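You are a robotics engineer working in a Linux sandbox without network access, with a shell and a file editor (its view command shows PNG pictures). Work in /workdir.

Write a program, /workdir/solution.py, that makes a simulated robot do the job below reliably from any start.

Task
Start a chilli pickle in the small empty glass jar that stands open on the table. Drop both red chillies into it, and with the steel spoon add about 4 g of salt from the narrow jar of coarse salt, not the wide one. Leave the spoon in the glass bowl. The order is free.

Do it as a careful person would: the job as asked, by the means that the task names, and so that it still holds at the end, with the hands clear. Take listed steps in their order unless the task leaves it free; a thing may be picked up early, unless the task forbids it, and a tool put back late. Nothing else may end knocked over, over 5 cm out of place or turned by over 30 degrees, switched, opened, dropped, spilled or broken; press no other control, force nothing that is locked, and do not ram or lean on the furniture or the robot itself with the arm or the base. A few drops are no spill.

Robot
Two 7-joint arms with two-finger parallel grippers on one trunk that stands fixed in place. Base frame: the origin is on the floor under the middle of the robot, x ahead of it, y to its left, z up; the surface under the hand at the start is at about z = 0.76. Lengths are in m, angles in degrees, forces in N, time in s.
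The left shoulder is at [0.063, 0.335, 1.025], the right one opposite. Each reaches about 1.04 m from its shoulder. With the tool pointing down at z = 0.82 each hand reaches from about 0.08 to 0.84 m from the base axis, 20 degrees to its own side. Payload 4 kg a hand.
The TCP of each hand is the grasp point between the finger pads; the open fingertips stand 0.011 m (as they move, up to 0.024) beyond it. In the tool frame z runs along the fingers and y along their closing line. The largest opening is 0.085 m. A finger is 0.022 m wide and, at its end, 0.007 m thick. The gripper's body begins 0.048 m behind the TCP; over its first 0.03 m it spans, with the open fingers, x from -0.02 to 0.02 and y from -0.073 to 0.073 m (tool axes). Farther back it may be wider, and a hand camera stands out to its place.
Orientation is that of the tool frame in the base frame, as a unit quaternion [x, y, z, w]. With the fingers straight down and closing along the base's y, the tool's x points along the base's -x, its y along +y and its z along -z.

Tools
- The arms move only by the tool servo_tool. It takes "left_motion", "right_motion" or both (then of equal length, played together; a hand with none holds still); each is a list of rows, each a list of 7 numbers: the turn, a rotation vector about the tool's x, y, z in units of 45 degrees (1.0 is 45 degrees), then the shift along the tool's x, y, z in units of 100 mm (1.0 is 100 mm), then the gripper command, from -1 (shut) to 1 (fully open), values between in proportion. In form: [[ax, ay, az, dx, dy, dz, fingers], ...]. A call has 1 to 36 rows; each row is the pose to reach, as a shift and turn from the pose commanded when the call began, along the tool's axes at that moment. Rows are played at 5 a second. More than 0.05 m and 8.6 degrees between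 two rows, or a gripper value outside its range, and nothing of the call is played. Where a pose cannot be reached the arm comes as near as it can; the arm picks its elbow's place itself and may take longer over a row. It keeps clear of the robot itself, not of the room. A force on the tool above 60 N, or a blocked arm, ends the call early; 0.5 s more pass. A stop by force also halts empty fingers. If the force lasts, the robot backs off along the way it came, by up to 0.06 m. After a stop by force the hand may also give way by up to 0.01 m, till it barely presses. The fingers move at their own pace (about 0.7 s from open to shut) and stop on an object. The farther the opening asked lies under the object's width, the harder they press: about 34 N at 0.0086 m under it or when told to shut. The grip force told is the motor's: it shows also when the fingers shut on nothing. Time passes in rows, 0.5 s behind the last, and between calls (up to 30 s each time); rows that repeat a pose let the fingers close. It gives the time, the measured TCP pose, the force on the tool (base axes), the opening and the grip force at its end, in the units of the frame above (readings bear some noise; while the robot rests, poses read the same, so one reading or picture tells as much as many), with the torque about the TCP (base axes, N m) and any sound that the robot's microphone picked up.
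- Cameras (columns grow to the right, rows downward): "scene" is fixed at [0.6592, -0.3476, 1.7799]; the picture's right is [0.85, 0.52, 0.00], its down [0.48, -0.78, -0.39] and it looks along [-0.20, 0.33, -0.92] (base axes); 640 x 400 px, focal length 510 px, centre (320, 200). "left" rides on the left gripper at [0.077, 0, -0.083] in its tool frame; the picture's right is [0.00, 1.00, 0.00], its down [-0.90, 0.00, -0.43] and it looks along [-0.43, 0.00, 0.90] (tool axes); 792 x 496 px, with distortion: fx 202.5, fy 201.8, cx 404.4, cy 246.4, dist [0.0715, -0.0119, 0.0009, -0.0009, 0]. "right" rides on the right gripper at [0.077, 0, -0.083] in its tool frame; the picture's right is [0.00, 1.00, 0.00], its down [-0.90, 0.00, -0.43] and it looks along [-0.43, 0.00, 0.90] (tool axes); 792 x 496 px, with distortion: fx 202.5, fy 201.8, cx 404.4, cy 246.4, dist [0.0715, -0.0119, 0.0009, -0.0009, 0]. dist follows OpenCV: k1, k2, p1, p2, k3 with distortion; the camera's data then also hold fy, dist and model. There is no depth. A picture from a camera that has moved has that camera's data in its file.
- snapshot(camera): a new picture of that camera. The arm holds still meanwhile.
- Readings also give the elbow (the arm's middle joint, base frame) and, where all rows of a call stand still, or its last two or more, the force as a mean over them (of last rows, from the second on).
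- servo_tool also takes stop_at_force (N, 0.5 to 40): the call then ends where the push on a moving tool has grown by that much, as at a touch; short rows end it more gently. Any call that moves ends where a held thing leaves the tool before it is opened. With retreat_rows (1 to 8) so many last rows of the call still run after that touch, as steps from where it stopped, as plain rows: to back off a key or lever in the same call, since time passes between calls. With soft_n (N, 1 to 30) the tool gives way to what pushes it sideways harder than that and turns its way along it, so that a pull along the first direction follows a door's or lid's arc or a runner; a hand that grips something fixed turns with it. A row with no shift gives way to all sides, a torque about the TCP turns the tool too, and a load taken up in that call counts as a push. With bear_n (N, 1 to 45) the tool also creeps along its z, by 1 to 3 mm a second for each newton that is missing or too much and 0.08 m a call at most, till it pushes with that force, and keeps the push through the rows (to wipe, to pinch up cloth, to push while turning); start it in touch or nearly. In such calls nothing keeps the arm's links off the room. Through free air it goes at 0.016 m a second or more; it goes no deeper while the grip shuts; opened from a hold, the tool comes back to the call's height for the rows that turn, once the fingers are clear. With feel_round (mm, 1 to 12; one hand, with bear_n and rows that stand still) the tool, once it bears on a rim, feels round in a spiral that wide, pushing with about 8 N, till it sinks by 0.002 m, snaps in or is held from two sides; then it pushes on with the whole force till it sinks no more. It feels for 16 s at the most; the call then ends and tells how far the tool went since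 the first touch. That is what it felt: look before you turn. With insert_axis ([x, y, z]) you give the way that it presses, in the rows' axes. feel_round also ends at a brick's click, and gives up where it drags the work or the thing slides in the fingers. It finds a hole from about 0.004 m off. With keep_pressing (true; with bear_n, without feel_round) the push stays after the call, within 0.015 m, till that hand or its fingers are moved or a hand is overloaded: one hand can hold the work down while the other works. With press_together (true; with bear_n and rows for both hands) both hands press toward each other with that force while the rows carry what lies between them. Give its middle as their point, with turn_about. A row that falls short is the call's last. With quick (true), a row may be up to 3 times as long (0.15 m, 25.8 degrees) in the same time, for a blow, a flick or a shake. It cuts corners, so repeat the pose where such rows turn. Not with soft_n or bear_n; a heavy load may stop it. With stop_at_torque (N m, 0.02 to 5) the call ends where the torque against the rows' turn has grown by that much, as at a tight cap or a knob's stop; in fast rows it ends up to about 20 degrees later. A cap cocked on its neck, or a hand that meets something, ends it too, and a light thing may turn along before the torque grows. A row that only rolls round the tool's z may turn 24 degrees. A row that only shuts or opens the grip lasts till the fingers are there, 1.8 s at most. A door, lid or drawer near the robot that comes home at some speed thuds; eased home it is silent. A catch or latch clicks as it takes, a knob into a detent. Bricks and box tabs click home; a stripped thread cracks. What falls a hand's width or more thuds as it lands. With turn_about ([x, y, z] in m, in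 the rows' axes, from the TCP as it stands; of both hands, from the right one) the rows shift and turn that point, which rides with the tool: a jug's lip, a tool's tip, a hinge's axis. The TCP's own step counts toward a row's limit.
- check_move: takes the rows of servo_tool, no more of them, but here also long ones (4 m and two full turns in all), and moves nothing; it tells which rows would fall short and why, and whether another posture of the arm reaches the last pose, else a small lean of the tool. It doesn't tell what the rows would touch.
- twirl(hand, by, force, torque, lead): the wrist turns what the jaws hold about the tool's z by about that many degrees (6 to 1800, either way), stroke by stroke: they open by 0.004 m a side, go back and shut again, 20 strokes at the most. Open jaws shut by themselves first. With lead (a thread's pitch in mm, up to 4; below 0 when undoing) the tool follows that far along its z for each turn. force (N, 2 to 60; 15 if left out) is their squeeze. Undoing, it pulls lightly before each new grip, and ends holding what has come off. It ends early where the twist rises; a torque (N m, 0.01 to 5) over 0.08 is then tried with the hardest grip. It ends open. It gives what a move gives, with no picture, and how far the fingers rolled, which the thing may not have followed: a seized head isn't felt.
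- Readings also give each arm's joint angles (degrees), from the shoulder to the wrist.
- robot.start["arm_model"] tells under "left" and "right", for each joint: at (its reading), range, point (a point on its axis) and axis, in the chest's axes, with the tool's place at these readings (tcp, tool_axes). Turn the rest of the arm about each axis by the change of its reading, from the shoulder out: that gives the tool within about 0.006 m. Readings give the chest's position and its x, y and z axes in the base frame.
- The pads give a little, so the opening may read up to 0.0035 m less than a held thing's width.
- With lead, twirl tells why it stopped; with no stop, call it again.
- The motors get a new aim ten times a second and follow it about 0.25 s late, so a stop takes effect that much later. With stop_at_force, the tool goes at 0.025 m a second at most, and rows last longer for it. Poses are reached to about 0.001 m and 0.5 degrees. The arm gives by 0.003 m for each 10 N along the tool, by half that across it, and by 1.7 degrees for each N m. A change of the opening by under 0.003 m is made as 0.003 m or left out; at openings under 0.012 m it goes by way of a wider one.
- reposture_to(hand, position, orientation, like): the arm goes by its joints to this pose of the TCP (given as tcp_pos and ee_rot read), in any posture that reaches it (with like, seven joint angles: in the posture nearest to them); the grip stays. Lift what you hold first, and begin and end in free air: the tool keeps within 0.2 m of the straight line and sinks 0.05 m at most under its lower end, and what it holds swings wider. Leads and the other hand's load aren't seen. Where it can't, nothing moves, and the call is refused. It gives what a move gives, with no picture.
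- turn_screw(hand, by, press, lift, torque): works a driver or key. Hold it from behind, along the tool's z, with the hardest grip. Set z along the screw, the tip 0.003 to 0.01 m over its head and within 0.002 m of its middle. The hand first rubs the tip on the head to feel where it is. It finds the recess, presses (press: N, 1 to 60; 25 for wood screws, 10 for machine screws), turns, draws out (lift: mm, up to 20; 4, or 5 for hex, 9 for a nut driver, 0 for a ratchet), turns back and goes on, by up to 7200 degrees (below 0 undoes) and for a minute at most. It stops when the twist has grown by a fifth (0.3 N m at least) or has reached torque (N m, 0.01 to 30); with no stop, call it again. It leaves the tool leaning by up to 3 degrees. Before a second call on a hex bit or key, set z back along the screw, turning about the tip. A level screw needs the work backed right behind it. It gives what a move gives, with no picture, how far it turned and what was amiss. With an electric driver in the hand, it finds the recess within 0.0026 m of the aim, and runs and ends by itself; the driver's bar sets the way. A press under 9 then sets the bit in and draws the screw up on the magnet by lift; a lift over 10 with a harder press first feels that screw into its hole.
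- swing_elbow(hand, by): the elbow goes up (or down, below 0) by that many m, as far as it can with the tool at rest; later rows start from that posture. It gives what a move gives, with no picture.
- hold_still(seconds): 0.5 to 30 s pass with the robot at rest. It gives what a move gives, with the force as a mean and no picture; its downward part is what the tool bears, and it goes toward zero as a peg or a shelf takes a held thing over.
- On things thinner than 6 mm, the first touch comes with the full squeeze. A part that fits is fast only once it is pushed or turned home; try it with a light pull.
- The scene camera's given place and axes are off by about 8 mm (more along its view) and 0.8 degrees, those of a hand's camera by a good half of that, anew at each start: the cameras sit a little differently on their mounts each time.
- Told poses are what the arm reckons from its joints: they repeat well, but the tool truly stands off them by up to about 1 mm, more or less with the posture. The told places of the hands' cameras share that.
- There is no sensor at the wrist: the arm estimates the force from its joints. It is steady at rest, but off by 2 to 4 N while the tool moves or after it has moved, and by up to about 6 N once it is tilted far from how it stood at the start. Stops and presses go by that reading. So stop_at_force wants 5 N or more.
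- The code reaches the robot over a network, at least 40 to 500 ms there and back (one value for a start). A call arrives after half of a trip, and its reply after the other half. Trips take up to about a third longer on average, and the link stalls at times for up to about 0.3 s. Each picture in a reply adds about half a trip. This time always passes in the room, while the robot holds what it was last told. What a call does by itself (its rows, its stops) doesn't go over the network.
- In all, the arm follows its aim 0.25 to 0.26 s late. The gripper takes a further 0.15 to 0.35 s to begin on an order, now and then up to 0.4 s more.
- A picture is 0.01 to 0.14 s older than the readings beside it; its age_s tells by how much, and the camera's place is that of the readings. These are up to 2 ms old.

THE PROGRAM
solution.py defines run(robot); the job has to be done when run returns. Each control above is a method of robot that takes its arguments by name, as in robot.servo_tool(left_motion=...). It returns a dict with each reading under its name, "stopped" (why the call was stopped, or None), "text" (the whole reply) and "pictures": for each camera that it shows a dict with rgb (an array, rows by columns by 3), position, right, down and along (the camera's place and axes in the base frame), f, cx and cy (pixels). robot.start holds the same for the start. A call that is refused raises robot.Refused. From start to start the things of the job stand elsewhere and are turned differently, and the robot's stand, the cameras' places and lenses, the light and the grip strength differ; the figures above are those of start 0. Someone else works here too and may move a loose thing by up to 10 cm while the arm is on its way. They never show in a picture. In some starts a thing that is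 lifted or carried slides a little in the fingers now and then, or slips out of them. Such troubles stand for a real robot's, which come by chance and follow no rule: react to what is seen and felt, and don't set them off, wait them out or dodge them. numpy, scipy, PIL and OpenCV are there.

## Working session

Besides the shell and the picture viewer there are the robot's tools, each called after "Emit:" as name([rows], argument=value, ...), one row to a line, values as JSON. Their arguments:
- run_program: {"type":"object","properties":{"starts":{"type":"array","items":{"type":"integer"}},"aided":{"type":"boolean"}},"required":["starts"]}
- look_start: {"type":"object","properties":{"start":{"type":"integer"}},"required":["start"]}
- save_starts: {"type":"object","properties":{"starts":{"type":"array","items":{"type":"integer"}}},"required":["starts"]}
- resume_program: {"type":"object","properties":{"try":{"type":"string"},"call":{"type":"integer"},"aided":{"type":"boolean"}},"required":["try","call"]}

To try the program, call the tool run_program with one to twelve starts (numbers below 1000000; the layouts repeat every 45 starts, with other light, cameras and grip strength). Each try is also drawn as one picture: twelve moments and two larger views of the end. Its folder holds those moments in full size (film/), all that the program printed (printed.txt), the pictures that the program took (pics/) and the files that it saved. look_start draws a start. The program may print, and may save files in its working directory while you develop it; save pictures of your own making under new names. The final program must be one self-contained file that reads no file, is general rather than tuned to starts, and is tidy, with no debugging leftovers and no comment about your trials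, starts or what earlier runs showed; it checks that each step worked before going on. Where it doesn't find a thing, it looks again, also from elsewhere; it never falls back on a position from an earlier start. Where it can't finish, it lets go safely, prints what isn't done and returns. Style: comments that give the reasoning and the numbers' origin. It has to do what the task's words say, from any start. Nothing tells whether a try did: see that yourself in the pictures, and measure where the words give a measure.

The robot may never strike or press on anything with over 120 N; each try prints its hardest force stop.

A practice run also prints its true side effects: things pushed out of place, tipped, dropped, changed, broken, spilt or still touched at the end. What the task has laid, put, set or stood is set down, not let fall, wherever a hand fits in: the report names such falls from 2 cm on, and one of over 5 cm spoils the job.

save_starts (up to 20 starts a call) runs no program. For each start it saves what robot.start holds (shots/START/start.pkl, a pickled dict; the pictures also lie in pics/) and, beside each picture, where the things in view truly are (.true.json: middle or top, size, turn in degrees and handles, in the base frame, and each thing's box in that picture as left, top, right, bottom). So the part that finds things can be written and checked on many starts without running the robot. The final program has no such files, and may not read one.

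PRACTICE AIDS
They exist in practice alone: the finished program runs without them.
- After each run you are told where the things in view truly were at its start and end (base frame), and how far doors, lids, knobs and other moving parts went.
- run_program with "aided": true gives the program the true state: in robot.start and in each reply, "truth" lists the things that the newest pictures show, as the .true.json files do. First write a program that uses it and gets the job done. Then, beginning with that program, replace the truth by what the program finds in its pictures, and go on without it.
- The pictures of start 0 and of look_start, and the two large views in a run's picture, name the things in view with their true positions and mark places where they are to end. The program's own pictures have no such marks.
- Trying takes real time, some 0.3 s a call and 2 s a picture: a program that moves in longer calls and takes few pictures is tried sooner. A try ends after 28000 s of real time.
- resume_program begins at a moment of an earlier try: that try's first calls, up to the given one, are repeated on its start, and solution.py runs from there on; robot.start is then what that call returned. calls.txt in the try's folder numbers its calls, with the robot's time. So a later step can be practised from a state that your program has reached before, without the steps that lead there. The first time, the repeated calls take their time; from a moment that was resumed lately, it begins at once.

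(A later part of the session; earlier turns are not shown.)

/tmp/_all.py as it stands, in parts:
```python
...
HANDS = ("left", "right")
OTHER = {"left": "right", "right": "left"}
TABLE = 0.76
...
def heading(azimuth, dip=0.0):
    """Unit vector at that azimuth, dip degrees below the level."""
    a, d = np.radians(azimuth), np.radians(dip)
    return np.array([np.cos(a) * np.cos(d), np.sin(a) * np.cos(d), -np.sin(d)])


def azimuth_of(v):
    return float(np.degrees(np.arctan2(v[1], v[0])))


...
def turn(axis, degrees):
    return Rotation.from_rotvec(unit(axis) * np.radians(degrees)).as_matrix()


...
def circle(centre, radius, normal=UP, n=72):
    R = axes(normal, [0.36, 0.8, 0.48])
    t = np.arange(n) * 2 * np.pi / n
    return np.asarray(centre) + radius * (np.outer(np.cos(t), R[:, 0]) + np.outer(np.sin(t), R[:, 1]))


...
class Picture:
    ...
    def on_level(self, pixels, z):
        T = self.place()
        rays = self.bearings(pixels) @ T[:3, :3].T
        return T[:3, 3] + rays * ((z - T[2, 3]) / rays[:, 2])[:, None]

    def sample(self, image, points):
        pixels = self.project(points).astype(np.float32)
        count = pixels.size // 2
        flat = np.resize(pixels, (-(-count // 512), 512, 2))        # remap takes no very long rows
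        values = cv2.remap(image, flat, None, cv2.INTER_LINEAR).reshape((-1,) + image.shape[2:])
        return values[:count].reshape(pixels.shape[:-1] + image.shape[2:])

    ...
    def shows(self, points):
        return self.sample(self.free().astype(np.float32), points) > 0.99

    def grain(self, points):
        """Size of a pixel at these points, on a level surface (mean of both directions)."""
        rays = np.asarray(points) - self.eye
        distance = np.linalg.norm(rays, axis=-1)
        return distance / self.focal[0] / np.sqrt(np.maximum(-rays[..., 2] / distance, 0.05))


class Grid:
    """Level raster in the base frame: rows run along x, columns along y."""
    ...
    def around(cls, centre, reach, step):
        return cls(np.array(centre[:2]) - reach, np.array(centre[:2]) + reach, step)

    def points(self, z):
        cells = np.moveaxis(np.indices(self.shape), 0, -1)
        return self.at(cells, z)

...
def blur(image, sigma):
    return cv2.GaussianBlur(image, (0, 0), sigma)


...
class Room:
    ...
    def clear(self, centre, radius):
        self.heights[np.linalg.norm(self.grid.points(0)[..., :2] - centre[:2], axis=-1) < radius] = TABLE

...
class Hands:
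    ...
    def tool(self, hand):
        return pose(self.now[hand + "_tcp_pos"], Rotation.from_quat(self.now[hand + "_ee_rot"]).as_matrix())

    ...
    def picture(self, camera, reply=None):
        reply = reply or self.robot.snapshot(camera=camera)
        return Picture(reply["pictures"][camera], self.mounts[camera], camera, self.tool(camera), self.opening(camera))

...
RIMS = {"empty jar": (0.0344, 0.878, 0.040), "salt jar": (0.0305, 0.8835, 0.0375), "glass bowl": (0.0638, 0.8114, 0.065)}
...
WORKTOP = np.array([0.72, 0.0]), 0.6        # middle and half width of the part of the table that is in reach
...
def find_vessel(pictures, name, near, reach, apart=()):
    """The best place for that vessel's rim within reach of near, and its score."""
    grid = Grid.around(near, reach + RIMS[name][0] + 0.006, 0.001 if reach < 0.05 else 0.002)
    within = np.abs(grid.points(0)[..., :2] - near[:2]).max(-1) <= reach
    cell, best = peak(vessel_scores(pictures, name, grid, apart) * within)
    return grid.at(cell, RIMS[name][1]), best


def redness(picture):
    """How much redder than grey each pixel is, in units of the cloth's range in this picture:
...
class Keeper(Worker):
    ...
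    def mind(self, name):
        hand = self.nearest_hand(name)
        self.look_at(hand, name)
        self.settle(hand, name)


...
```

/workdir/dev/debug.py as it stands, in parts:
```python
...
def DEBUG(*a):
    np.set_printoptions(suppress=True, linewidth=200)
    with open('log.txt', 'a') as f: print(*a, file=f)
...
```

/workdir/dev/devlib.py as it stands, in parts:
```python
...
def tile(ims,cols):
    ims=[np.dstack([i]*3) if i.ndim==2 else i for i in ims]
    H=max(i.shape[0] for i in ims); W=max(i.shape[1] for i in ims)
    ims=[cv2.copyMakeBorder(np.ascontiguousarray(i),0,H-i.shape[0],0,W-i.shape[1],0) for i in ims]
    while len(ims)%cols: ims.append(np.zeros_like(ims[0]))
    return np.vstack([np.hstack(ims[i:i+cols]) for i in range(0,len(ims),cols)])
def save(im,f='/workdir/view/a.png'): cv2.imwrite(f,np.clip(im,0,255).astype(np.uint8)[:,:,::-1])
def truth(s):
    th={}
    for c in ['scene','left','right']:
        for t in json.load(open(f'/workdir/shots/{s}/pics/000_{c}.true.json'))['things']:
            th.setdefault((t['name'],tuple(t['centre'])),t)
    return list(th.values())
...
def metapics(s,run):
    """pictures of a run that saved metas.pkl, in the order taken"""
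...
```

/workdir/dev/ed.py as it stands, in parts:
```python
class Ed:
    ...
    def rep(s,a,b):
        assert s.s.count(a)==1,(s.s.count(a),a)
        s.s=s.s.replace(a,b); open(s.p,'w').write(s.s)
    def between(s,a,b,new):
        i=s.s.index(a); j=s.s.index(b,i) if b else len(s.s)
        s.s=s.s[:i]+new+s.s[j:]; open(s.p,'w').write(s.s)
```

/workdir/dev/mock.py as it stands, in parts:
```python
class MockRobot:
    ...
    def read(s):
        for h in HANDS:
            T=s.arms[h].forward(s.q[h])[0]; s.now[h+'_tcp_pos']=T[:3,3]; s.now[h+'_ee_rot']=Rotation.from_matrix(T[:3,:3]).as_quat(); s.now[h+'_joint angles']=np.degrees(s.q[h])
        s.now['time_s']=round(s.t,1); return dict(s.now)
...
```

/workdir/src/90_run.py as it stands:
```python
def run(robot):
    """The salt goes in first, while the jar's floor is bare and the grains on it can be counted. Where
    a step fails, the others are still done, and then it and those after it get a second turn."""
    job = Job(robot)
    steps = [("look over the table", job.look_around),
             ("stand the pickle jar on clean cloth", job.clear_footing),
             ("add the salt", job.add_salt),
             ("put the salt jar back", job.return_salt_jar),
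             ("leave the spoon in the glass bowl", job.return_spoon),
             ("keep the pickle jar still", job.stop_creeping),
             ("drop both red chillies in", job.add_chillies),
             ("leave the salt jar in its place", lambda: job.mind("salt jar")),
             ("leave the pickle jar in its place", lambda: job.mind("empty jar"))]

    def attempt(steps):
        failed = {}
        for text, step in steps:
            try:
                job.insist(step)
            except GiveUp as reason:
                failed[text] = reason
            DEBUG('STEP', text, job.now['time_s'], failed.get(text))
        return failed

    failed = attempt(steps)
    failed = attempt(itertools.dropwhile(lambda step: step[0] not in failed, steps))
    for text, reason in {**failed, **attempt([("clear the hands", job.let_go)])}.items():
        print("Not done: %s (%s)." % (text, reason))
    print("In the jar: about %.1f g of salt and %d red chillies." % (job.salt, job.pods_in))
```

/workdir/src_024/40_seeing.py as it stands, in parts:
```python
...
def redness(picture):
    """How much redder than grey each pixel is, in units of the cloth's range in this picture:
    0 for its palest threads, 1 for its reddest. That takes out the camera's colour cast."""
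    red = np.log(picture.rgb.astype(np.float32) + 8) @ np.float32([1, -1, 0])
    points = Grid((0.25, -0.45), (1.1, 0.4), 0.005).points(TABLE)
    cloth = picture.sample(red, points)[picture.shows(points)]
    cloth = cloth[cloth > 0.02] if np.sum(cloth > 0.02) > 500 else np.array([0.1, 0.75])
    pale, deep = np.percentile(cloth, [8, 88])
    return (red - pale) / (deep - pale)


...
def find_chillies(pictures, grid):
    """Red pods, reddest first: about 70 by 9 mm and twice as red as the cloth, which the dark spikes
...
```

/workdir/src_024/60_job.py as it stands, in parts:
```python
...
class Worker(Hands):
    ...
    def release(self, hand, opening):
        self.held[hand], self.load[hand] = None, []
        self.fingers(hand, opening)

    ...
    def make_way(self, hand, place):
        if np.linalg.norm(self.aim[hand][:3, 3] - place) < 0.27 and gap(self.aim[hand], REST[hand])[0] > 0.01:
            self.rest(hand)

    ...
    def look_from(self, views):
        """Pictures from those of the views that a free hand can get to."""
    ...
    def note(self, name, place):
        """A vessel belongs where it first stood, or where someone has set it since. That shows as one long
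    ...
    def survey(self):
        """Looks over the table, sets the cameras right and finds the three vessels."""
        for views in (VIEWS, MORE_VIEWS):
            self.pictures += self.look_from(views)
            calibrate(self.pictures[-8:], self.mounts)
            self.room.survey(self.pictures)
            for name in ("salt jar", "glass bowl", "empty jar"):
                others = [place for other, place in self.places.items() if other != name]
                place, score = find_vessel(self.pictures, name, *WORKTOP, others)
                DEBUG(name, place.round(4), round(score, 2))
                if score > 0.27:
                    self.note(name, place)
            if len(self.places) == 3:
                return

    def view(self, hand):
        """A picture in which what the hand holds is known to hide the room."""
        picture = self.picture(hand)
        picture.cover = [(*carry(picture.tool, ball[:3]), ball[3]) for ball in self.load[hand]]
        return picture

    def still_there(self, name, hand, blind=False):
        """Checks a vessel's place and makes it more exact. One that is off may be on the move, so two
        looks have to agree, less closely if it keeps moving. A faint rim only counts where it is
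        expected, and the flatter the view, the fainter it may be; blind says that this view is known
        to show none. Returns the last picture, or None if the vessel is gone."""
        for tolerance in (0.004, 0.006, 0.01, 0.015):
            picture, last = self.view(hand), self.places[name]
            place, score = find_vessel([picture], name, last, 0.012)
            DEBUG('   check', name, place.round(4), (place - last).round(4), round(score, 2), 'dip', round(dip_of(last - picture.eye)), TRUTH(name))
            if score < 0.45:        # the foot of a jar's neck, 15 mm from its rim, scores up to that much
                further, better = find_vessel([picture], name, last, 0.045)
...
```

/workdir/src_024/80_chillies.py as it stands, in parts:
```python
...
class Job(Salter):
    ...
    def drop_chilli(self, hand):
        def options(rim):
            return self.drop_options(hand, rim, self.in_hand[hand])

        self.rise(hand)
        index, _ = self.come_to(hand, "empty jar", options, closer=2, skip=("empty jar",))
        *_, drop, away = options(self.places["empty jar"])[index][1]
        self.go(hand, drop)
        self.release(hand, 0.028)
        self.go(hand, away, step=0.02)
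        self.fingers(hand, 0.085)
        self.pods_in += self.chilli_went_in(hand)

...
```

```bash
cd /workdir; cat > /tmp/e3.py <<'E'
exec(open('/workdir/dev/ed.py').read())
e=Ed('src/90_run.py')
e.between('    """The salt goes in first','    def attempt','''    """The salt goes in first, while the jar's floor is bare and the grains on it can be counted. Where
    a step fails, the others are still done, and then it and those after it get a second turn."""
    job = Job(robot)
    preparation = [("look over the table", job.look_around), ("stand the pickle jar on clean cloth", job.clear_footing)]
    steps = [("add the salt", job.add_salt),
             ("put the salt jar back", job.return_salt_jar),
             ("leave the spoon in the glass bowl", job.return_spoon),
             ("keep the pickle jar still", job.stop_creeping),
             ("drop both red chillies in", job.add_chillies),
             ("leave the salt jar in its place", lambda: job.mind("salt jar")),
             ("leave the pickle jar in its place", lambda: job.mind("empty jar"))]

''')
e.rep("    failed = attempt(steps)\n","    attempt(preparation)\n    failed = attempt(steps)\n")
e=Ed('src/80_chillies.py')
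e.rep("        self.release(hand, 0.028)\n","        self.release(hand, 0.028)\n        self.bare = ()              # under a pod no salt can be counted\n")
e=Ed('src/60_job.py')
e.rep('''            if len(self.places) == 3:
                return
''','''            if len(self.places) == 3:
                return
        for name in RIMS:
            self.search_closely(name)

    def search_closely(self, name):
        """A vessel that has not shown plainly is looked for from close by, at the likeliest places."""
        doubted = []
        while name not in self.places and len(doubted) < 4:
            doubted.append(guess := find_vessel(self.pictures, name, *WORKTOP, [*self.places.values(), *doubted])[0])
            hand = min(HANDS, key=lambda h: np.linalg.norm(self.arms[h].shoulder - guess))
            self.make_way(OTHER[hand], guess)
            toward = azimuth_of(guess - self.arms[hand].shoulder)
            pictures = self.look_from([(hand, guess - 0.22 * heading(toward + more, 40), toward + more, 40) for more in (-25, 25)])
            place, score = find_vessel(pictures or self.pictures, name, guess, 0.11, self.places.values())
            DEBUG('   closely', name, guess.round(3), place.round(3), round(score, 2))
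            if score > 0.3:
                self.note(name, place)
''')
E
python3 /tmp/e3.py; grep -n "pod\|cand\|pinch\|STEP\|MISHAP" runs/021_start29/log.txt | cut -c1-260
```

```text
10:   cand [ 0.247 -0.11   0.766] len 0.062 w 0.0111 str 2.27
11:   cand [0.316 0.097 0.766] len 0.067 w 0.0078 str 2.26
13:STEP look over the table 16.3
63:STEP add the salt 128.1
73:STEP put the salt jar back 156.0
81:STEP leave the spoon in the glass bowl 173.5
82:   pinch plans [(np.float64(11.0), 'left'), (np.float64(9.0), 'right')]
83:      pic 28 right 179.7 pod ['view', 'pick_chilli', 'add_chillies']
84:   pod [ 0.2484 -0.1105  0.7645] [] (0.0, (-1, 0, 0)) [[0.318, 0.094, 0.763], [0.246, -0.108, 0.764], [0.509, -0.153, 0.764]]
85:   pinch plans [(np.float64(8.8), 'left'), (np.float64(11.7), 'right')]
86:      pic 29 left 190.0 pod ['view', 'pick_chilli', 'add_chillies']
87:   cand [0.318 0.096 0.766] len 0.070 w 0.0093 str 2.65
88:   pod [0.3168 0.0974 0.7645] [array([0.3181, 0.0962, 0.7645])] (0.0, (-1, 0, 0)) [[0.318, 0.094, 0.763], [0.246, -0.108, 0.764]]
108:   cand [0.727 0.495 0.766] len 0.044 w 0.0248 str 1.70
117:   cand [ 0.25  -0.114  0.766] len 0.056 w 0.0124 str 2.59
118:   pinch plans [(np.float64(11.1), 'left'), (np.float64(9.0), 'right')]
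119:      pic 47 right 248.7 pod ['view', 'pick_chilli', 'add_chillies']
120:   pod [ 0.2506 -0.1137  0.7645] [] (0.0, (1, 0, 0)) [[0.849, 0.097, 0.796], [0.246, -0.108, 0.764], [0.509, -0.153, 0.764]]
131:   cand [ 0.25  -0.115  0.766] len 0.055 w 0.0122 str 2.60
132:   pinch plans [(np.float64(11.1), 'left'), (np.float64(9.0), 'right')]
133:      pic 58 right 284.7 pod ['view', 'pick_chilli', 'add_chillies']
134:   pod [ 0.2507 -0.1147  0.7645] [] (0.0, (1, 0, 0)) [[0.849, 0.097, 0.796], [0.246, -0.108, 0.764], [0.509, -0.153, 0.764]]
137:   cand [0.729 0.496 0.766] len 0.035 w 0.0246 str 1.68
146:   cand [ 0.25  -0.116  0.766] len 0.053 w 0.0121 str 2.59
147:   pinch plans [(np.float64(11.1), 'left'), (np.float64(8.9), 'right')]
148:      pic 69 right 321.9 pod ['view', 'pick_chilli', 'add_chillies']
149:   cand [ 0.25  -0.112  0.766] len 0.058 w 0.0058 str 1.96
150:   pod [ 0.2505 -0.1163  0.7645] [array([ 0.2522, -0.1124,  0.7645])] (0.0, (1, 0, 0)) [[0.849, 0.097, 0.796], [0.246, -0.108, 0.764], [0.509, -0.153, 0.764]]
161:STEP drop both red chillies in 343.1
173:MISHAP the left hand was stopped (stopped in row 5 (left hand): the arm was blocked (hand on the other arm); the commanded pose is now the measured one) 367.9 stopped in row 5 (left hand): the arm was blocked (hand on the other arm); the commanded pose is 
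205:STEP leave the jars where they stood 397.7
206:STEP clear the hands 397.7
```

```bash
cd /workdir; cat > /tmp/a4.py <<'E'
exec(open('/workdir/dev/devlib.py').read())
P=metapics(29,'021'); ims=[]
for k in (28,47,69):
    p=P[k]; g=Grid.around([0.246,-0.108],0.08,0.0004); pts=g.points(0.766)
    ims.append(cv2.resize(p.rgb,(634,397)))
    ims.append(p.sample(p.rgb,pts)); r=p.sample(redness(p),pts); ims.append(np.uint8(np.clip(r*80,0,255)))
    print(np.percentile(r,[50,90,99,99.7]))
save(tile(ims,3))
E
python3 /tmp/a4.py
```

```text
[0.2150464  0.56751189 1.30747205 1.59200566]
[0.20957681 0.54936882 1.25172603 1.52745077]
[0.27704227 0.71310535 1.6444355  2.00927698]
```

View /workdir/view/a.png

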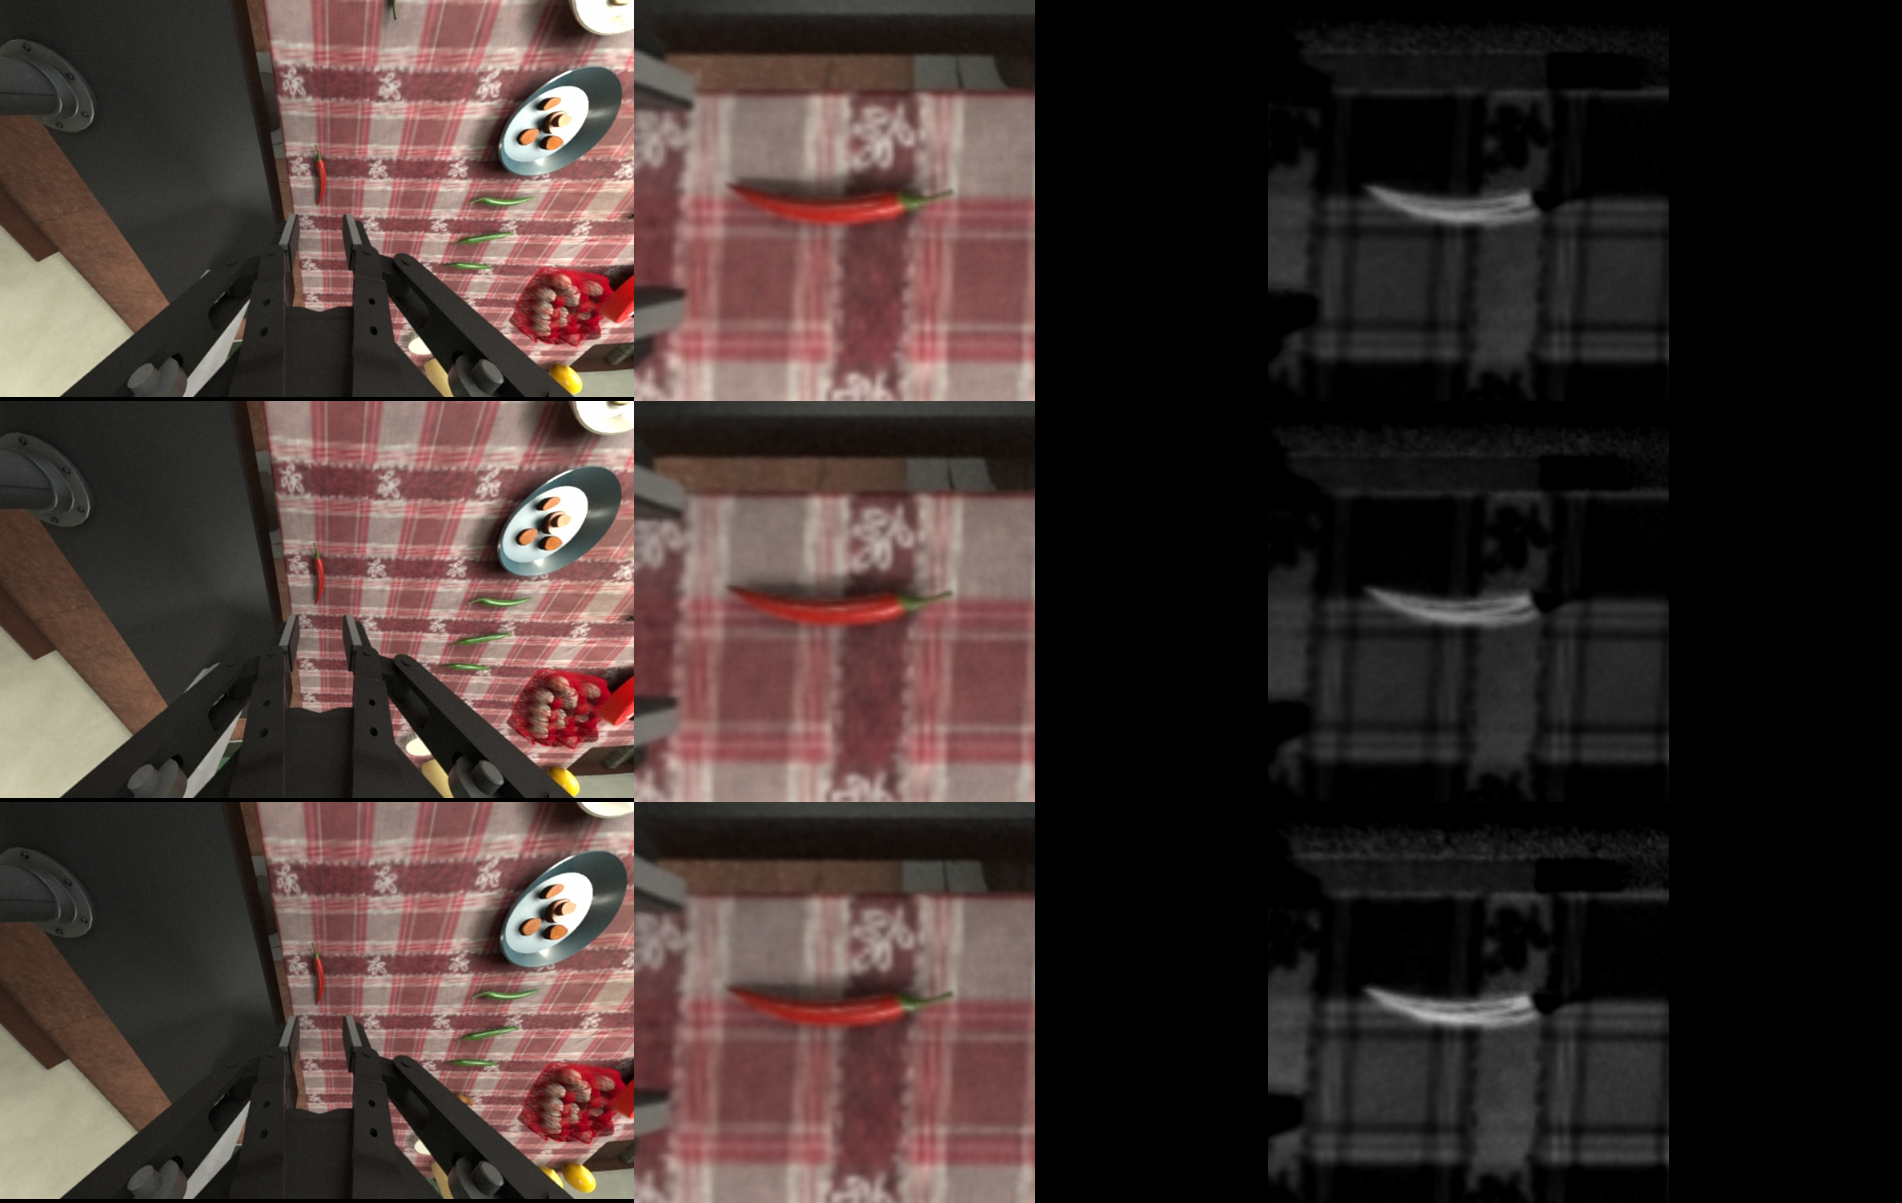

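```bash
cd /workdir; cat > /tmp/a5.py <<'E'
exec(open('/workdir/dev/devlib.py').read())
def stats(picture):
    red = np.log(picture.rgb.astype(np.float32) + 8) @ np.float32([1, -1, 0])
    points = Grid((0.25, -0.45), (1.1, 0.4), 0.005).points(TABLE)
    sh=picture.shows(points); cloth = picture.sample(red, points)[sh]; w=picture.grain(points)[sh]**-2
    m=cloth>0.02; cloth,w=cloth[m],w[m]
    if len(cloth)<500: return [np.nan]*4
    o=np.argsort(cloth); c=np.cumsum(w[o])/w.sum()
    return [*np.percentile(cloth,[8,88]),*np.interp([.08,.88],c,cloth[o])]
for s in (29,0,28,18,21):
    P=metapics(s,'021')
    for h in HANDS:
        Q=[p for p in P if p.name==h]; A=np.array([stats(p) for p in Q])
        print(s,h,len(Q),'old deep',np.nanpercentile(A[:,1],[0,10,50,90,100]).round(2),'new',np.nanpercentile(A[:,3],[0,10,50,90,100]).round(2),'pale',np.nanpercentile(A[:,0],[0,50,100]).round(2),np.nanpercentile(A[:,2],[0,50,100]).round(2))
        print('      odd new:',[(p.k,p.tag or p.m['chain'][1],a[1].round(2),a[3].round(2)) for p,a in zip(Q,A) if abs(a[3]/np.nanmedian(A[:,3])-1)>0.12 or abs(a[1]/np.nanmedian(A[:,1])-1)>0.12])
E
python3 /tmp/a5.py | sed 's/np.float64//g' | cut -c1-900
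```

```text
29 left 55 old deep [0.44 0.47 0.54 0.63 0.71] new [0.43 0.49 0.53 0.55 0.57] pale [0.02 0.06 0.12] [0.03 0.07 0.11]
      odd new: [(11, 'jar_sits_well', (0.67), (0.47)), (14, 'jar_sits_well', (0.48), (0.49)), (15, 'add_salt', (0.46), (0.48)), (16, 'fill_spoon', (0.44), (0.48)), (17, 'fill_spoon', (0.45), (0.49)), (22, 'put_salt_jar_back', (0.71), (0.48)), (23, 'put_salt_jar_back', (0.44), (0.43)), (30, 'still_there', (0.64), (0.56)), (31, 'still_there', (0.64), (0.56)), (34, 'dropped', (0.65), (0.56)), (35, 'still_there', (0.63), (0.55)), (36, 'still_there', (0.63), (0.55)), (80, 'find_again', (0.47), (0.5)), (85, 'find_again', (0.47), (0.5))]
29 right 34 old deep [0.43 0.45 0.49 0.63 0.83] new [0.45 0.48 0.51 0.53 1.06] pale [0.06 0.09 0.13] [0.05 0.1  0.13]
      odd new: [(18, 'still_there', (0.43), (0.45)), (28, 'pod', (0.8), (0.52)), (44, 'search_chillies', (0.48), (1.04)), (47, 'pod', (0.83), (0.53)), (55, 'search_chillies', (0.48), (1.06)), (58, 'pod', (0.74), (0.53)), (66, 'search_chillies', (0.48), (1.05)), (69, 'pod', (0.67), (0.53))]
0 left 25 old deep [0.43 0.43 0.47 0.49 0.49] new [0.45 0.45 0.46 0.48 0.49] pale [0.04 0.06 0.08] [0.04 0.06 0.08]
      odd new: []
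0 right 19 old deep [0.35 0.38 0.42 0.45 0.53] new [0.41 0.42 0.46 0.48 0.53] pale [0.06 0.08 0.11] [0.06 0.08 0.11]
      odd new: [(32, 'still_there', (0.35), (0.42)), (34, 'pod', (0.53), (0.53))]
28 left 58 old deep [0.46 0.46 0.52 0.56 0.59] new [0.49 0.5  0.52 0.56 0.6 ] pale [0.03 0.05 0.14] [0.03 0.05 0.14]
      odd new: [(79, 'pod', (0.59), (0.6))]
28 right 27 old deep [0.38 0.4  0.42 0.5  0.55] new [0.42 0.42 0.47 0.52 0.54] pale [0.08 0.09 0.14] [0.06 0.1  0.14]
      odd new: [(1, '__init__', (0.51), (0.52)), (3, 'survey', (0.5), (0.52)), (4, 'survey', (0.48), (0.5)), (75, 'pod', (0.55), (0.54)), (76, 'still_there', (0.47), (0.53)), (84, 'still_there', (0.51), (0.52))]
18 left 48 old deep [0.48 0.48 0.56 0.59 0.6 ] new [0.5  0.5  0.56 0.59 0.6 ] pale [0.04 0.14 0.16] [0.04 0.12 0.16]
      odd new: [(23, 'add_salt', (0.49), (0.51)), (24, 'fill_spoon', (0.48), (0.5)), (25, 'fill_spoon', (0.48), (0.5)), (26, 'fill_spoon', (0.49), (0.51)), (27, 'fill_spoon', (0.49), (0.51)), (31, 'add_salt', (0.49), (0.51)), (32, 'fill_spoon', (0.48), (0.5)), (33, 'fill_spoon', (0.48), (0.5)), (34, 'fill_spoon', (0.48), (0.5))]
18 right 12 old deep [0.41 0.41 0.45 0.5  0.51] new [0.42 0.42 0.48 0.52 0.53] pale [0.07 0.11 0.14] [0.06 0.11 0.15]
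      odd new: [(4, 'survey', (0.51), (0.53)), (28, 'still_there', (0.41), (0.42)), (35, 'still_there', (0.41), (0.42)), (36, 'still_there', (0.41), (0.42))]
21 left 23 old deep [0.43 0.43 0.48 0.52 0.57] new [0.46 0.47 0.48 0.51 0.53] pale [0.03 0.09 0.13] [0.03 0.07 0.13]
      odd new: [(5, 'survey', (0.57), (0.53))]
21 right 22 old deep [0.47 0.47 0.53 0.59 0.61] new [0.5  0.53 0.57 0.8  0.82] pale [0.08 0.1  0.22] [0.08 0.09 0.21]
      odd new: [(26, 'still_there', (0.47), (0.5)), (35, 'pod', (0.61), (0.62)), (36, 'still_there', (0.52), (0.8)), (37, 'still_there', (0.55), (0.78)), (39, 'pod', (0.61), (0.63)), (40, 'still_there', (0.52), (0.82)), (41, 'still_there', (0.54), (0.8))]
```

```bash
cd /workdir; cat > /tmp/a5.py <<'E'
exec(open('/workdir/dev/devlib.py').read())
def stats(picture):
    red = np.log(picture.rgb.astype(np.float32) + 8) @ np.float32([1, -1, 0])
    points = Grid((0.25, -0.45), (1.1, 0.4), 0.005).points(TABLE)
    sh=picture.shows(points); cloth = picture.sample(red, points)[sh]; w=picture.grain(points)[sh]**-1
    m=cloth>0.02; cloth,w=cloth[m],w[m]
    if len(cloth)<500: return [np.nan]*3
    a=np.percentile(cloth,[8,88]); m=cloth<a[0]+0.62; b=np.percentile(cloth[m],[8,88])
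    cloth,w=cloth[m],w[m]; o=np.argsort(cloth); c=np.cumsum(w[o])/w.sum(); d=np.interp([.08,.88],c,cloth[o])
    return [a[1]-a[0],b[1]-b[0],d[1]-d[0]]
for r,s in [('021',s) for s in (29,0,28,18,21,4,6,47)]+[('020',s) for s in (26,27,23,24)]:
    P=metapics(s,r)
    for h in HANDS:
        Q=[p for p in P if p.name==h]; A=np.array([stats(p) for p in Q])
        print(s,h,len(Q),*[np.nanpercentile(A[:,k],[0,10,50,90,100]).round(2) for k in range(3)])
E
python3 /tmp/a5.py | sed 's/np.float64//g' | cut -c1-900
```

```text
29 left 55 [0.38 0.4  0.46 0.57 0.67] [0.38 0.4  0.45 0.48 0.5 ] [0.39 0.41 0.45 0.47 0.5 ]
29 right 34 [0.34 0.37 0.4  0.51 0.7 ] [0.34 0.36 0.38 0.41 0.42] [0.34 0.36 0.39 0.4  0.42]
0 left 25 [0.38 0.39 0.39 0.42 0.43] [0.36 0.38 0.39 0.4  0.42] [0.37 0.38 0.4  0.4  0.42]
0 right 19 [0.28 0.31 0.35 0.38 0.42] [0.28 0.31 0.33 0.37 0.42] [0.32 0.32 0.35 0.38 0.42]
28 left 58 [0.38 0.39 0.46 0.5  0.52] [0.38 0.39 0.45 0.48 0.51] [0.39 0.4  0.45 0.49 0.5 ]
28 right 27 [0.3  0.32 0.33 0.39 0.41] [0.3  0.32 0.33 0.38 0.41] [0.33 0.33 0.35 0.38 0.4 ]
18 left 48 [0.36 0.41 0.42 0.46 0.47] [0.36 0.4  0.42 0.45 0.47] [0.36 0.41 0.43 0.45 0.51]
18 right 12 [0.3  0.3  0.34 0.39 0.41] [0.3  0.3  0.34 0.39 0.41] [0.3  0.31 0.36 0.4  0.42]
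21 left 23 [0.36 0.37 0.4  0.43 0.45] [0.35 0.37 0.39 0.42 0.45] [0.35 0.38 0.4  0.42 0.45]
21 right 22 [0.31 0.36 0.42 0.48 0.48] [0.31 0.36 0.41 0.45 0.46] [0.37 0.4  0.42 0.45 0.47]
4 left 41 [0.38 0.4  0.43 0.46 0.49] [0.37 0.38 0.4  0.42 0.44] [0.38 0.38 0.41 0.43 0.45]
4 right 13 [0.35 0.36 0.38 0.48 0.5 ] [0.35 0.36 0.38 0.45 0.47] [0.36 0.37 0.39 0.44 0.49]
6 left 22 [0.37 0.37 0.41 0.44 0.44] [0.37 0.37 0.4  0.43 0.43] [0.38 0.38 0.4  0.42 0.43]
6 right 29 [0.34 0.34 0.38 0.42 0.43] [0.34 0.34 0.37 0.41 0.43] [0.34 0.35 0.38 0.4  0.43]
47 left 28 [0.38 0.44 0.48 0.51 0.53] [0.37 0.43 0.47 0.5  0.51] [0.39 0.44 0.47 0.49 0.5 ]
47 right 19 [0.33 0.34 0.43 0.45 0.51] [0.33 0.34 0.42 0.45 0.49] [0.35 0.35 0.43 0.45 0.48]
26 left 31 [0.38 0.39 0.4  0.52 0.54] [0.37 0.39 0.39 0.46 0.47] [0.38 0.4  0.41 0.46 0.48]
26 right 24 [0.32 0.33 0.42 0.45 0.47] [0.32 0.33 0.41 0.44 0.45] [0.34 0.35 0.41 0.45 0.47]
27 left 47 [0.36 0.36 0.39 0.44 0.47] [0.35 0.36 0.39 0.41 0.42] [0.36 0.37 0.4  0.41 0.42]
27 right 30 [0.3  0.3  0.37 0.42 0.43] [0.3  0.3  0.37 0.4  0.42] [0.31 0.33 0.38 0.41 0.44]
23 left 28 [0.39 0.4  0.43 0.5  0.51] [0.39 0.39 0.43 0.49 0.5 ] [0.39 0.4  0.44 0.47 0.5 ]
23 right 70 [0.34 0.38 0.44 0.45 0.48] [0.34 0.38 0.43 0.44 0.47] [0.35 0.39 0.43 0.44 0.47]
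24 left 27 [0.35 0.36 0.39 0.43 0.46] [0.35 0.35 0.36 0.4  0.43] [0.37 0.37 0.38 0.4  0.43]
24 right 28 [0.23 0.24 0.33 0.37 0.43] [0.23 0.24 0.31 0.36 0.41] [0.26 0.28 0.34 0.37 0.42]
```

```bash
cd /workdir; cat > /tmp/e4.py <<'E'
exec(open('/workdir/dev/ed.py').read())
e=Ed('src/40_seeing.py')
e.rep('''    pale, deep = np.percentile(cloth, [8, 88])
''','''    # The cloth's range is 0.3 to 0.5; a red thing that hides much of it must not count.
    pale, deep = np.percentile(cloth[cloth < np.percentile(cloth, 8) + 0.62], [8, 88])
''')
E
python3 /tmp/e4.py; sed -n 160,180p runs/021_start29/log.txt | cut -c1-330; awk '$1>340 && $1<372' runs/021_start29/moves.txt | cut -c1-330
cat > /tmp/a6.py <<'E'
exec(open('/workdir/dev/devlib.py').read())
C=[]
def DEBUG(*a):
    if a[0]=='   cand': C.append(a[1:])
for r,s in [('021',s) for s in (29,0,28,18,21,4,6,47)]+[('020',s) for s in (26,27,23,24)]+[('024',s) for s in (5,20,13,17)]+[('019',s) for s in (12,22)]+[('018',s) for s in (14,19)]:
    P=metapics(s,r); T=[np.array(t['centre']) for p in P[:6] for t in p.m['truth'] or [] if t['name']=='chilli']
    C.clear(); pods=find_chillies(P[:6],Grid.around(*WORKTOP,0.002))
    print(s,len(pods),[('T' if min(np.linalg.norm((c-t)[:2]) for t in T)<0.02 else 'F')+x[3:] for c,x in C])
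    for p in P:
        if p.tag=='pod':
            C.clear(); pods=find_chillies([p],Grid.around(p.tool[:3,3]+0.11*p.tool[:3,2],0.17,0.001)); T=[np.array(t['centre']) for t in p.m['truth'] or [] if t['name']=='chilli']
            print('       pod',len(pods),[('T' if min(np.linalg.norm((c-t)[:2]) for t in T)<0.02 else 'F')+x[3:] for c,x in C])
E
python3 /tmp/a6.py
```

```text
   dropped 0 538 [[0.849, 0.097, 0.796], [0.847, 0.108, 0.799]]
STEP drop both red chillies in 343.1
      pic 74 left 346.4  ['view', 'still_there', 'come_to']
   check salt jar [0.8709 0.1844 0.8835] [-0.0001 -0.0002  0.    ] 0.79 dip 64 [[0.871, 0.185, 0.821]]
   trail salt jar [1. 1. 0.] 0.0014 [[0.871, 0.185, 0.821]]
      pic 75 left 348.3  ['view', 'still_there', 'come_to']
   check empty jar [0.8475 0.1009 0.878 ] [0.0005 0.0009 0.    ] 0.49 dip 62 [[0.848, 0.101, 0.819]]
   trail empty jar [14.  2. 30.  1. 12.  1. 16. 12.  3. 12.  1.  1.  1.  1.] 0.0867 [[0.848, 0.101, 0.819]]
      pic 76 left 350.8  ['view', 'still_there', 'come_to']
   check empty jar [0.8486 0.1015 0.878 ] [0.0012 0.0006 0.    ] 0.68 dip 76 [[0.848, 0.101, 0.819]]
   grasp left empty jar 0.0057 31.3 [-1.8, 1.8, -1.3] 356.1
   LATE left 0.006 0.7 358.6
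   LATE left 0.0046 0.7 363.0
MISHAP the left hand was stopped (stopped in row 5 (left hand): the arm was blocked (hand on the other arm); the commanded pose is now the measured one) 367.9 stopped in row 5 (left hand): the arm was blocked (hand on the other arm); the commanded pose is now the measured one [array([0.791, 0.089, 0.938]), array([0.805, 0.074, 1
   LATE left 0.0063 0.6 368.8
   LATE left 0.0041 1.2 369.9
   LATE left 0.0073 1.3 375.4
   LATE left 0.0064 1.3 376.6
      pic 77 left 377.8  ['view', 'still_there', 'come_to']
   check salt jar [0.8705 0.1842 0.8835] [-0.0004 -0.0003  0.    ] 0.78 dip 65 [[0.871, 0.185, 0.821]]
   trail salt jar [1. 1. 0. 0.] 0.0014 [[0.871, 0.185, 0.821]]
341.3 servo_tool ['drop_chilli', 'add_chillies', 'insist'] ('right', 6, [0.8023, 0.0754, 0.9882], [24, 48, -8, 78, -12, -12, 17], 0.0277, [2.2, -1.6, 1.9]) None ["right joints allow a turn about the tool's z of: [350.0, -350.0]"]
343.1 servo_tool ['fingers', 'drop_chilli', 'add_chillies'] ('right', 1, [0.8018, 0.0753, 0.9896], [24, 48, -8, 78, -12, -12, 17], 0.0851, [2.1, -1.9, 2.5]) None ["right joints allow a turn about the tool's z of: [350.0, -350.0]"]
346.4 servo_tool ['reach', 'go_best', 'come_to'] ('left', 7, [0.7448, 0.2079, 1.0375], [17, 29, 12, 83, -13, 28, 11], 0.0851, [-3.3, 1.0, -0.7]) None ["left joints allow a turn about the tool's z of: [220.0, -220.0]"]
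348.3 servo_tool ['reach', 'go_best', 'come_to'] ('left', 3, [0.6866, 0.148, 1.0777], [23, 22, 11, 87, -10, 32, 9], 0.0851, [-2.9, 0.9, -0.8]) None ["left joints allow a turn about the tool's z of: [220.0, -220.0]"]
350.8 servo_tool ['reach', 'go_best', 'come_to'] ('left', 7, [0.8589, 0.1454, 0.9803], [-4, 61, -16, 35, -26, 60, 65], 0.0562, [-1.7, 1.7, -0.4]) None ["left joints allow a turn about the tool's z of: [120.0, -250.0]"]
352.5 servo_tool ['bring_back', 'mind_the_jars', 'insist'] ('left', 3, [0.8722, 0.1284, 0.9143], [-3, 67, -16, 36, -26, 54, 67], 0.0562, [-0.6, 1.7, -2.3]) None ["left joints allow a turn about the tool's z of: [120.0, -250.0]"]
354.3 servo_tool ['bring_back', 'mind_the_jars', 'insist'] ('left', 6, [0.8712, 0.1285, 0.889], [-3, 68, -17, 38, -27, 51, 69], 0.0562, [-2.2, 1.3, -0.7]) None ["left joints allow a turn about the tool's z of: [120.0, -250.0]"]
356.1 servo_tool ['fingers', 'grasp', 'bring_back'] ('left', 1, [0.8723, 0.1288, 0.8899], [-3, 68, -17, 38, -27, 51, 69], 0.0057, [-1.8, 1.8, -1.3]) None ["left joints allow a turn about the tool's z of: [120.0, -250.0]"]
358.6 servo_tool ['bring_back', 'mind_the_jars', 'insist'] ('left', 9, [0.8074, 0.0758, 0.8937], [-2, 58, -20, 60, -31, 37, 73], 0.0053, [-0.3, 8.0, -3.7]) None ["left joints allow a turn about the tool's z of: [150.0, -260.0]"]
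359.8 hold_still ['bring_back', 'mind_the_jars', 'insist'] ('left', 0, [0.8073, 0.0756, 0.8939], [-2, 58, -20, 60, -31, 37, 73], 0.0053, [-0.9, 7.3, -3.8]) ('right', 0, [0.8041, 0.0707, 0.9898], [24, 48, -8, 78, -11, -12, 17], 0.0855, [0.9, -4.8, 0.7]) None []
361.0 servo_tool ['bring_back', 'mind_the_jars', 'insist'] ('left', 3, [0.807, 0.0756, 0.8913], [-2, 59, -20, 60, -31, 37, 74], 0.0053, [-0.6, 8.1, -1.6]) None ["left joints allow a turn about the tool's z of: [150.0, -260.0]"]
363.0 servo_tool ['fingers', 'release', 'bring_back'] ('left', 1, [0.8072, 0.0771, 0.8931], [-3, 59, -21, 61, -32, 36, 75], 0.0562, [-1.3, 6.6, -0.2]) None ["left joints allow a turn about the tool's z of: [150.0, -260.0]"]
364.1 hold_still ['fingers', 'release', 'bring_back'] ('left', 0, [0.8072, 0.0771, 0.8932], [-3, 59, -21, 61, -32, 36, 75], 0.0562, [-1.3, 6.5, -0.4]) ('right', 0, [0.8043, 0.0717, 0.9891], [24, 48, -7, 78, -12, -12, 17], 0.0851, [2.6, -3.2, 1.0]) None []
366.3 servo_tool ['bring_back', 'mind_the_jars', 'insist'] ('left', 5, [0.7905, 0.0882, 0.9369], [-3, 55, -18, 58, -29, 46, 68], 0.0559, [-2.2, 3.3, -3.6]) stopped in row 5 (left hand): the arm was blocked (hand on the other arm); the commanded pose is now the measured one ["left joints allow a turn about the tool's z of: [150.0
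367.9 hold_still ['bring_back', 'mind_the_jars', 'insist'] ('left', 0, [0.7911, 0.0888, 0.9375], [-3, 55, -18, 58, -29, 46, 67], 0.0562, [-1.7, 2.2, -1.3]) ('right', 0, [0.8049, 0.074, 1.0062], [22, 48, -10, 78, -11, -11, 16], 0.0851, [4.1, 1.1, 1.6]) None ['stops so far: 1']
368.8 servo_tool ['rise', 'bring_back', 'mind_the_jars'] ('left', 1, [0.7908, 0.0895, 0.9537], [-3, 54, -18, 57, -29, 48, 66], 0.0562, [-0.1, 4.8, -12.2]) None ["left joints allow a turn about the tool's z of: [150.0, -250.0]", 'stops so far: 1']
369.9 hold_still ['rise', 'bring_back', 'mind_the_jars'] ('left', 0, [0.7916, 0.0884, 0.956], [-3, 54, -19, 58, -29, 47, 67], 0.0562, [-0.9, 5.9, -10.4]) ('right', 0, [0.8071, 0.0721, 1.0196], [21, 47, -11, 77, -10, -9, 16], 0.0851, [2.8, -3.5, 13.7]) None ['stops so far: 1']
371.1 hold_still ['rise', 'bring_back', 'mind_the_jars'] ('left', 0, [0.7916, 0.0884, 0.956], [-3, 54, -19, 58, -29, 47, 67], 0.0562, [-0.9, 5.9, -10.4]) ('right', 0, [0.8072, 0.0721, 1.0196], [21, 47, -11, 77, -10, -9, 16], 0.0851, [2.9, -3.5, 13.7]) None ['stops so far: 1']
29 2 ['T 0.064 w 0.0113 str 2.34', 'T 0.067 w 0.0094 str 2.36']
       pod 1 ['T 0.065 w 0.0101 str 2.58']
       pod 1 ['T 0.069 w 0.0096 str 2.66']
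       pod 1 ['T 0.064 w 0.0103 str 2.56']
       pod 1 ['T 0.065 w 0.0102 str 2.52']
       pod 1 ['T 0.065 w 0.0102 str 2.54']
0 2 ['T 0.064 w 0.0114 str 2.64', 'T 0.069 w 0.0119 str 2.39', 'F 0.037 w 0.0150 str 1.68']
       pod 2 ['T 0.066 w 0.0089 str 2.80', 'T 0.075 w 0.0103 str 2.82']
       pod 1 ['T 0.071 w 0.0119 str 2.95']
28 2 ['T 0.064 w 0.0126 str 2.67', 'T 0.062 w 0.0122 str 2.57', 'F 0.041 w 0.0141 str 1.68']
       pod 1 ['T 0.070 w 0.0098 str 2.70']
       pod 1 ['T 0.067 w 0.0099 str 2.75']
18 2 ['T 0.061 w 0.0126 str 2.72', 'F 0.047 w 0.0176 str 1.84', 'T 0.068 w 0.0174 str 2.54']
       pod 1 ['T 0.069 w 0.0112 str 3.20']
       pod 1 ['T 0.069 w 0.0123 str 3.03']
       pod 1 ['T 0.071 w 0.0099 str 3.15']
21 2 ['T 0.059 w 0.0133 str 2.66', 'T 0.058 w 0.0120 str 2.38', 'F 0.037 w 0.0156 str 1.77', 'F 0.042 w 0.0203 str 1.74']
       pod 2 ['T 0.065 w 0.0112 str 2.95', 'T 0.069 w 0.0099 str 2.82']
       pod 1 ['T 0.066 w 0.0103 str 3.00']
4 2 ['T 0.066 w 0.0118 str 2.68', 'T 0.069 w 0.0108 str 2.65', 'F 0.053 w 0.0204 str 1.72']
       pod 1 ['T 0.070 w 0.0097 str 2.83']
       pod 1 ['T 0.069 w 0.0098 str 3.10']
6 2 ['T 0.067 w 0.0120 str 2.87', 'T 0.065 w 0.0129 str 2.61', 'F 0.057 w 0.0072 str 1.84']
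       pod 1 ['T 0.069 w 0.0097 str 2.83']
       pod 1 ['T 0.067 w 0.0099 str 2.71']
47 2 ['T 0.067 w 0.0121 str 2.08', 'T 0.068 w 0.0111 str 2.18', 'F 0.040 w 0.0132 str 1.77']
       pod 1 ['T 0.072 w 0.0093 str 2.34']
       pod 1 ['T 0.068 w 0.0103 str 2.35']
26 2 ['T 0.071 w 0.0105 str 2.09', 'T 0.062 w 0.0112 str 2.41', 'F 0.038 w 0.0059 str 1.67']
       pod 2 ['T 0.054 w 0.0129 str 2.43', 'T 0.065 w 0.0094 str 2.61']
       pod 1 ['T 0.071 w 0.0094 str 2.74']
27 2 ['T 0.068 w 0.0108 str 2.62', 'T 0.064 w 0.0101 str 2.51']
       pod 1 ['T 0.069 w 0.0087 str 2.58']
       pod 1 ['T 0.069 w 0.0085 str 2.79']
23 2 ['T 0.068 w 0.0114 str 2.45', 'T 0.063 w 0.0090 str 2.68', 'F 0.038 w 0.0075 str 1.82', 'F 0.042 w 0.0184 str 1.69']
       pod 2 ['T 0.070 w 0.0137 str 2.43', 'T 0.070 w 0.0084 str 2.70']
       pod 1 ['T 0.074 w 0.0102 str 2.73']
24 2 ['T 0.070 w 0.0133 str 2.63', 'T 0.065 w 0.0127 str 2.59', 'F 0.039 w 0.0180 str 1.77']
       pod 1 ['T 0.089 w 0.0159 str 2.70']
       pod 1 ['T 0.070 w 0.0109 str 3.10']
5 2 ['T 0.068 w 0.0133 str 2.46', 'T 0.064 w 0.0116 str 2.60', 'F 0.037 w 0.0173 str 1.73']
20 2 ['T 0.064 w 0.0147 str 2.31', 'T 0.066 w 0.0121 str 2.26', 'F 0.039 w 0.0178 str 1.69']
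13 2 ['T 0.060 w 0.0114 str 2.31', 'T 0.064 w 0.0128 str 2.72', 'F 0.058 w 0.0190 str 1.81']
17 1 ['T 0.042 w 0.0117 str 2.20', 'T 0.068 w 0.0111 str 2.05']
12 2 ['T 0.064 w 0.0127 str 2.23', 'T 0.064 w 0.0112 str 2.57', 'F 0.044 w 0.0088 str 1.95', 'F 0.036 w 0.0142 str 1.66']
       pod 1 ['T 0.072 w 0.0099 str 3.01']
       pod 1 ['T 0.068 w 0.0105 str 2.53']
22 2 ['T 0.069 w 0.0117 str 2.57', 'T 0.064 w 0.0124 str 2.66', 'F 0.038 w 0.0075 str 1.83', 'F 0.047 w 0.0199 str 1.80']
       pod 1 ['T 0.066 w 0.0111 str 2.75']
       pod 1 ['T 0.071 w 0.0107 str 2.75']
14 3 ['T 0.075 w 0.0119 str 2.67', 'T 0.069 w 0.0126 str 2.87', 'F 0.058 w 0.0087 str 1.97', 'F 0.039 w 0.0187 str 1.74']
       pod 2 ['T 0.074 w 0.0123 str 2.49', 'T 0.070 w 0.0099 str 2.99']
       pod 1 ['T 0.070 w 0.0121 str 2.85']
19 2 ['T 0.058 w 0.0108 str 2.55', 'T 0.073 w 0.0137 str 2.32', 'F 0.044 w 0.0155 str 1.69']
       pod 2 ['T 0.063 w 0.0093 str 2.58', 'T 0.070 w 0.0106 str 2.71']
       pod 1 ['T 0.072 w 0.0118 str 2.75']
```

```bash
cd /workdir; python3 - <<'E'
exec(open('/workdir/dev/devlib.py').read())
for t in truth(14): print(t['name'],t['centre'],t['size'])
E
cat > /tmp/a7.py <<'E'
exec(open('/workdir/dev/devlib.py').read())
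C=[]
def DEBUG(*a):
    if a[0]=='   cand': C.append(a[1:])
for r,s in [('021',s) for s in (29,0,28,18,21,4,6,47)]+[('020',s) for s in (26,27,23,24)]+[('018',14),('019',12)]:
    P=metapics(s,r); out=[]
    for p in P[6:]:
        if p.tag in('pod','dropped','down') or p.m['chain'][1]=='search_chillies':
            C.clear(); c=p.on_level([[400,200]],TABLE)[0]; find_chillies([p],Grid.around(c,0.22,0.001))
            T=[np.array(t['centre']) for t in p.m['truth'] or [] if t['name']=='chilli']; jar=p.m['places']['empty jar']
            for c,x in C:
                if min([np.linalg.norm((c-t)[:2]) for t in T]+[9])>0.02 and np.linalg.norm((c-jar)[:2])>0.09 and float(x.split()[-1])>1.85:
                    near=min(p.m['truth'],key=lambda t:np.linalg.norm((np.array(t['centre'])-c)[:2]))
                    out.append((p.k,near['name'],round(float(np.linalg.norm((np.array(near['centre'])-c)[:2])),3),x[4:],round(float(p.grain(c))*1000,1)))
    print(s,out)
E
python3 /tmp/a7.py
```

```text
chilli [0.31, 0.037, 0.763] [0.02, 0.094, 0.01]
empty jar [0.657, -0.029, 0.819] [0.08, 0.08, 0.118]
chilli [0.275, -0.094, 0.764] [0.02, 0.094, 0.01]
spoon [0.683, 0.16, 0.8] [0.168, 0.037, 0.014]
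salt jar [0.858, 0.033, 0.821] [0.076, 0.076, 0.123]
glass bowl [0.638, 0.158, 0.787] [0.129, 0.127, 0.053]
candle [0.49, 0.165, 0.782] [0.068, 0.066, 0.044]
ginger slice [0.504, 0.047, 0.773] [0.019, 0.019, 0.006]
turmeric slice [0.497, -0.114, 0.767] [0.017, 0.019, 0.007]
turmeric slice [0.502, -0.08, 0.768] [0.013, 0.017, 0.008]
turmeric slice [0.519, -0.097, 0.773] [0.017, 0.014, 0.006]
ginger slice [0.502, 0.048, 0.768] [0.029, 0.023, 0.007]
turmeric slice [0.517, -0.1, 0.768] [0.024, 0.018, 0.008]
blue saucer [0.515, -0.105, 0.769] [0.112, 0.109, 0.018]
turmeric slice [0.526, -0.122, 0.769] [0.017, 0.016, 0.01]
ginger slice [0.533, 0.04, 0.768] [0.027, 0.022, 0.007]
29 [(41, 'red pepper spike', 0.027, '0.036 w 0.0085 str 1.92', 1.9), (68, 'turmeric slice', 0.232, '0.037 w 0.0090 str 1.91', 2.7)]
0 [(38, 'chilli', 0.129, '0.074 w 0.0108 str 2.66', 1.8)]
28 []
18 []
21 []
4 []
6 []
47 []
26 []
27 []
23 []
24 [(40, 'garlic bulb', 0.121, '0.078 w 0.0176 str 4.72', 2.5), (48, 'garlic bulb', 0.122, '0.079 w 0.0180 str 4.74', 2.5)]
14 [(54, 'chilli', 0.3, '0.078 w 0.0232 str 6.30', 3.6)]
12 []
```

```bash
cd /workdir; cat > /tmp/a8.py <<'E'
exec(open('/workdir/dev/devlib.py').read())
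ims=[]
for r,s in [('021',29),('021',47),('018',14),('019',12),('021',6),('020',26)]:
    P=metapics(s,r)
    for name in ('red pepper spike','chilli'):
        best=[(float(p.grain(np.array(t['centre']))),p.k,t['centre']) for p in P for t in p.m['truth'] or [] if t['name']==name and t['centre'][2]<0.772 and p.shows(circle(t['centre'],0.04,n=8)).all()]
        if name=='chilli': best=[b for b in best if P[b[1]].tag=='pod' and np.linalg.norm(P[b[1]].tool[:2,3]-b[2][:2])<0.09]
        if not best: continue
        gr,k,c=min(best); p=P[k]; g=Grid.around(c,0.06,0.0004); pts=g.points(0.766)
        im=p.sample(p.rgb,pts).copy(); rd=blur(p.sample(redness(p),pts),2.5); m=rd>1.55; R=im[...,0].astype(float)
        txt='%d %s g%.1f s%.2f b%.2f'%(s,name[:6],gr*1000,np.percentile(rd[m],80) if m.any() else 0,np.median(R[m])/np.median(R) if m.any() else 0)
        cv2.putText(im,txt,(3,15),0,0.5,(255,255,0),1); ims.append(im)
save(tile(ims,6))
E
python3 /tmp/a8.py
```

```text
(no output)
```

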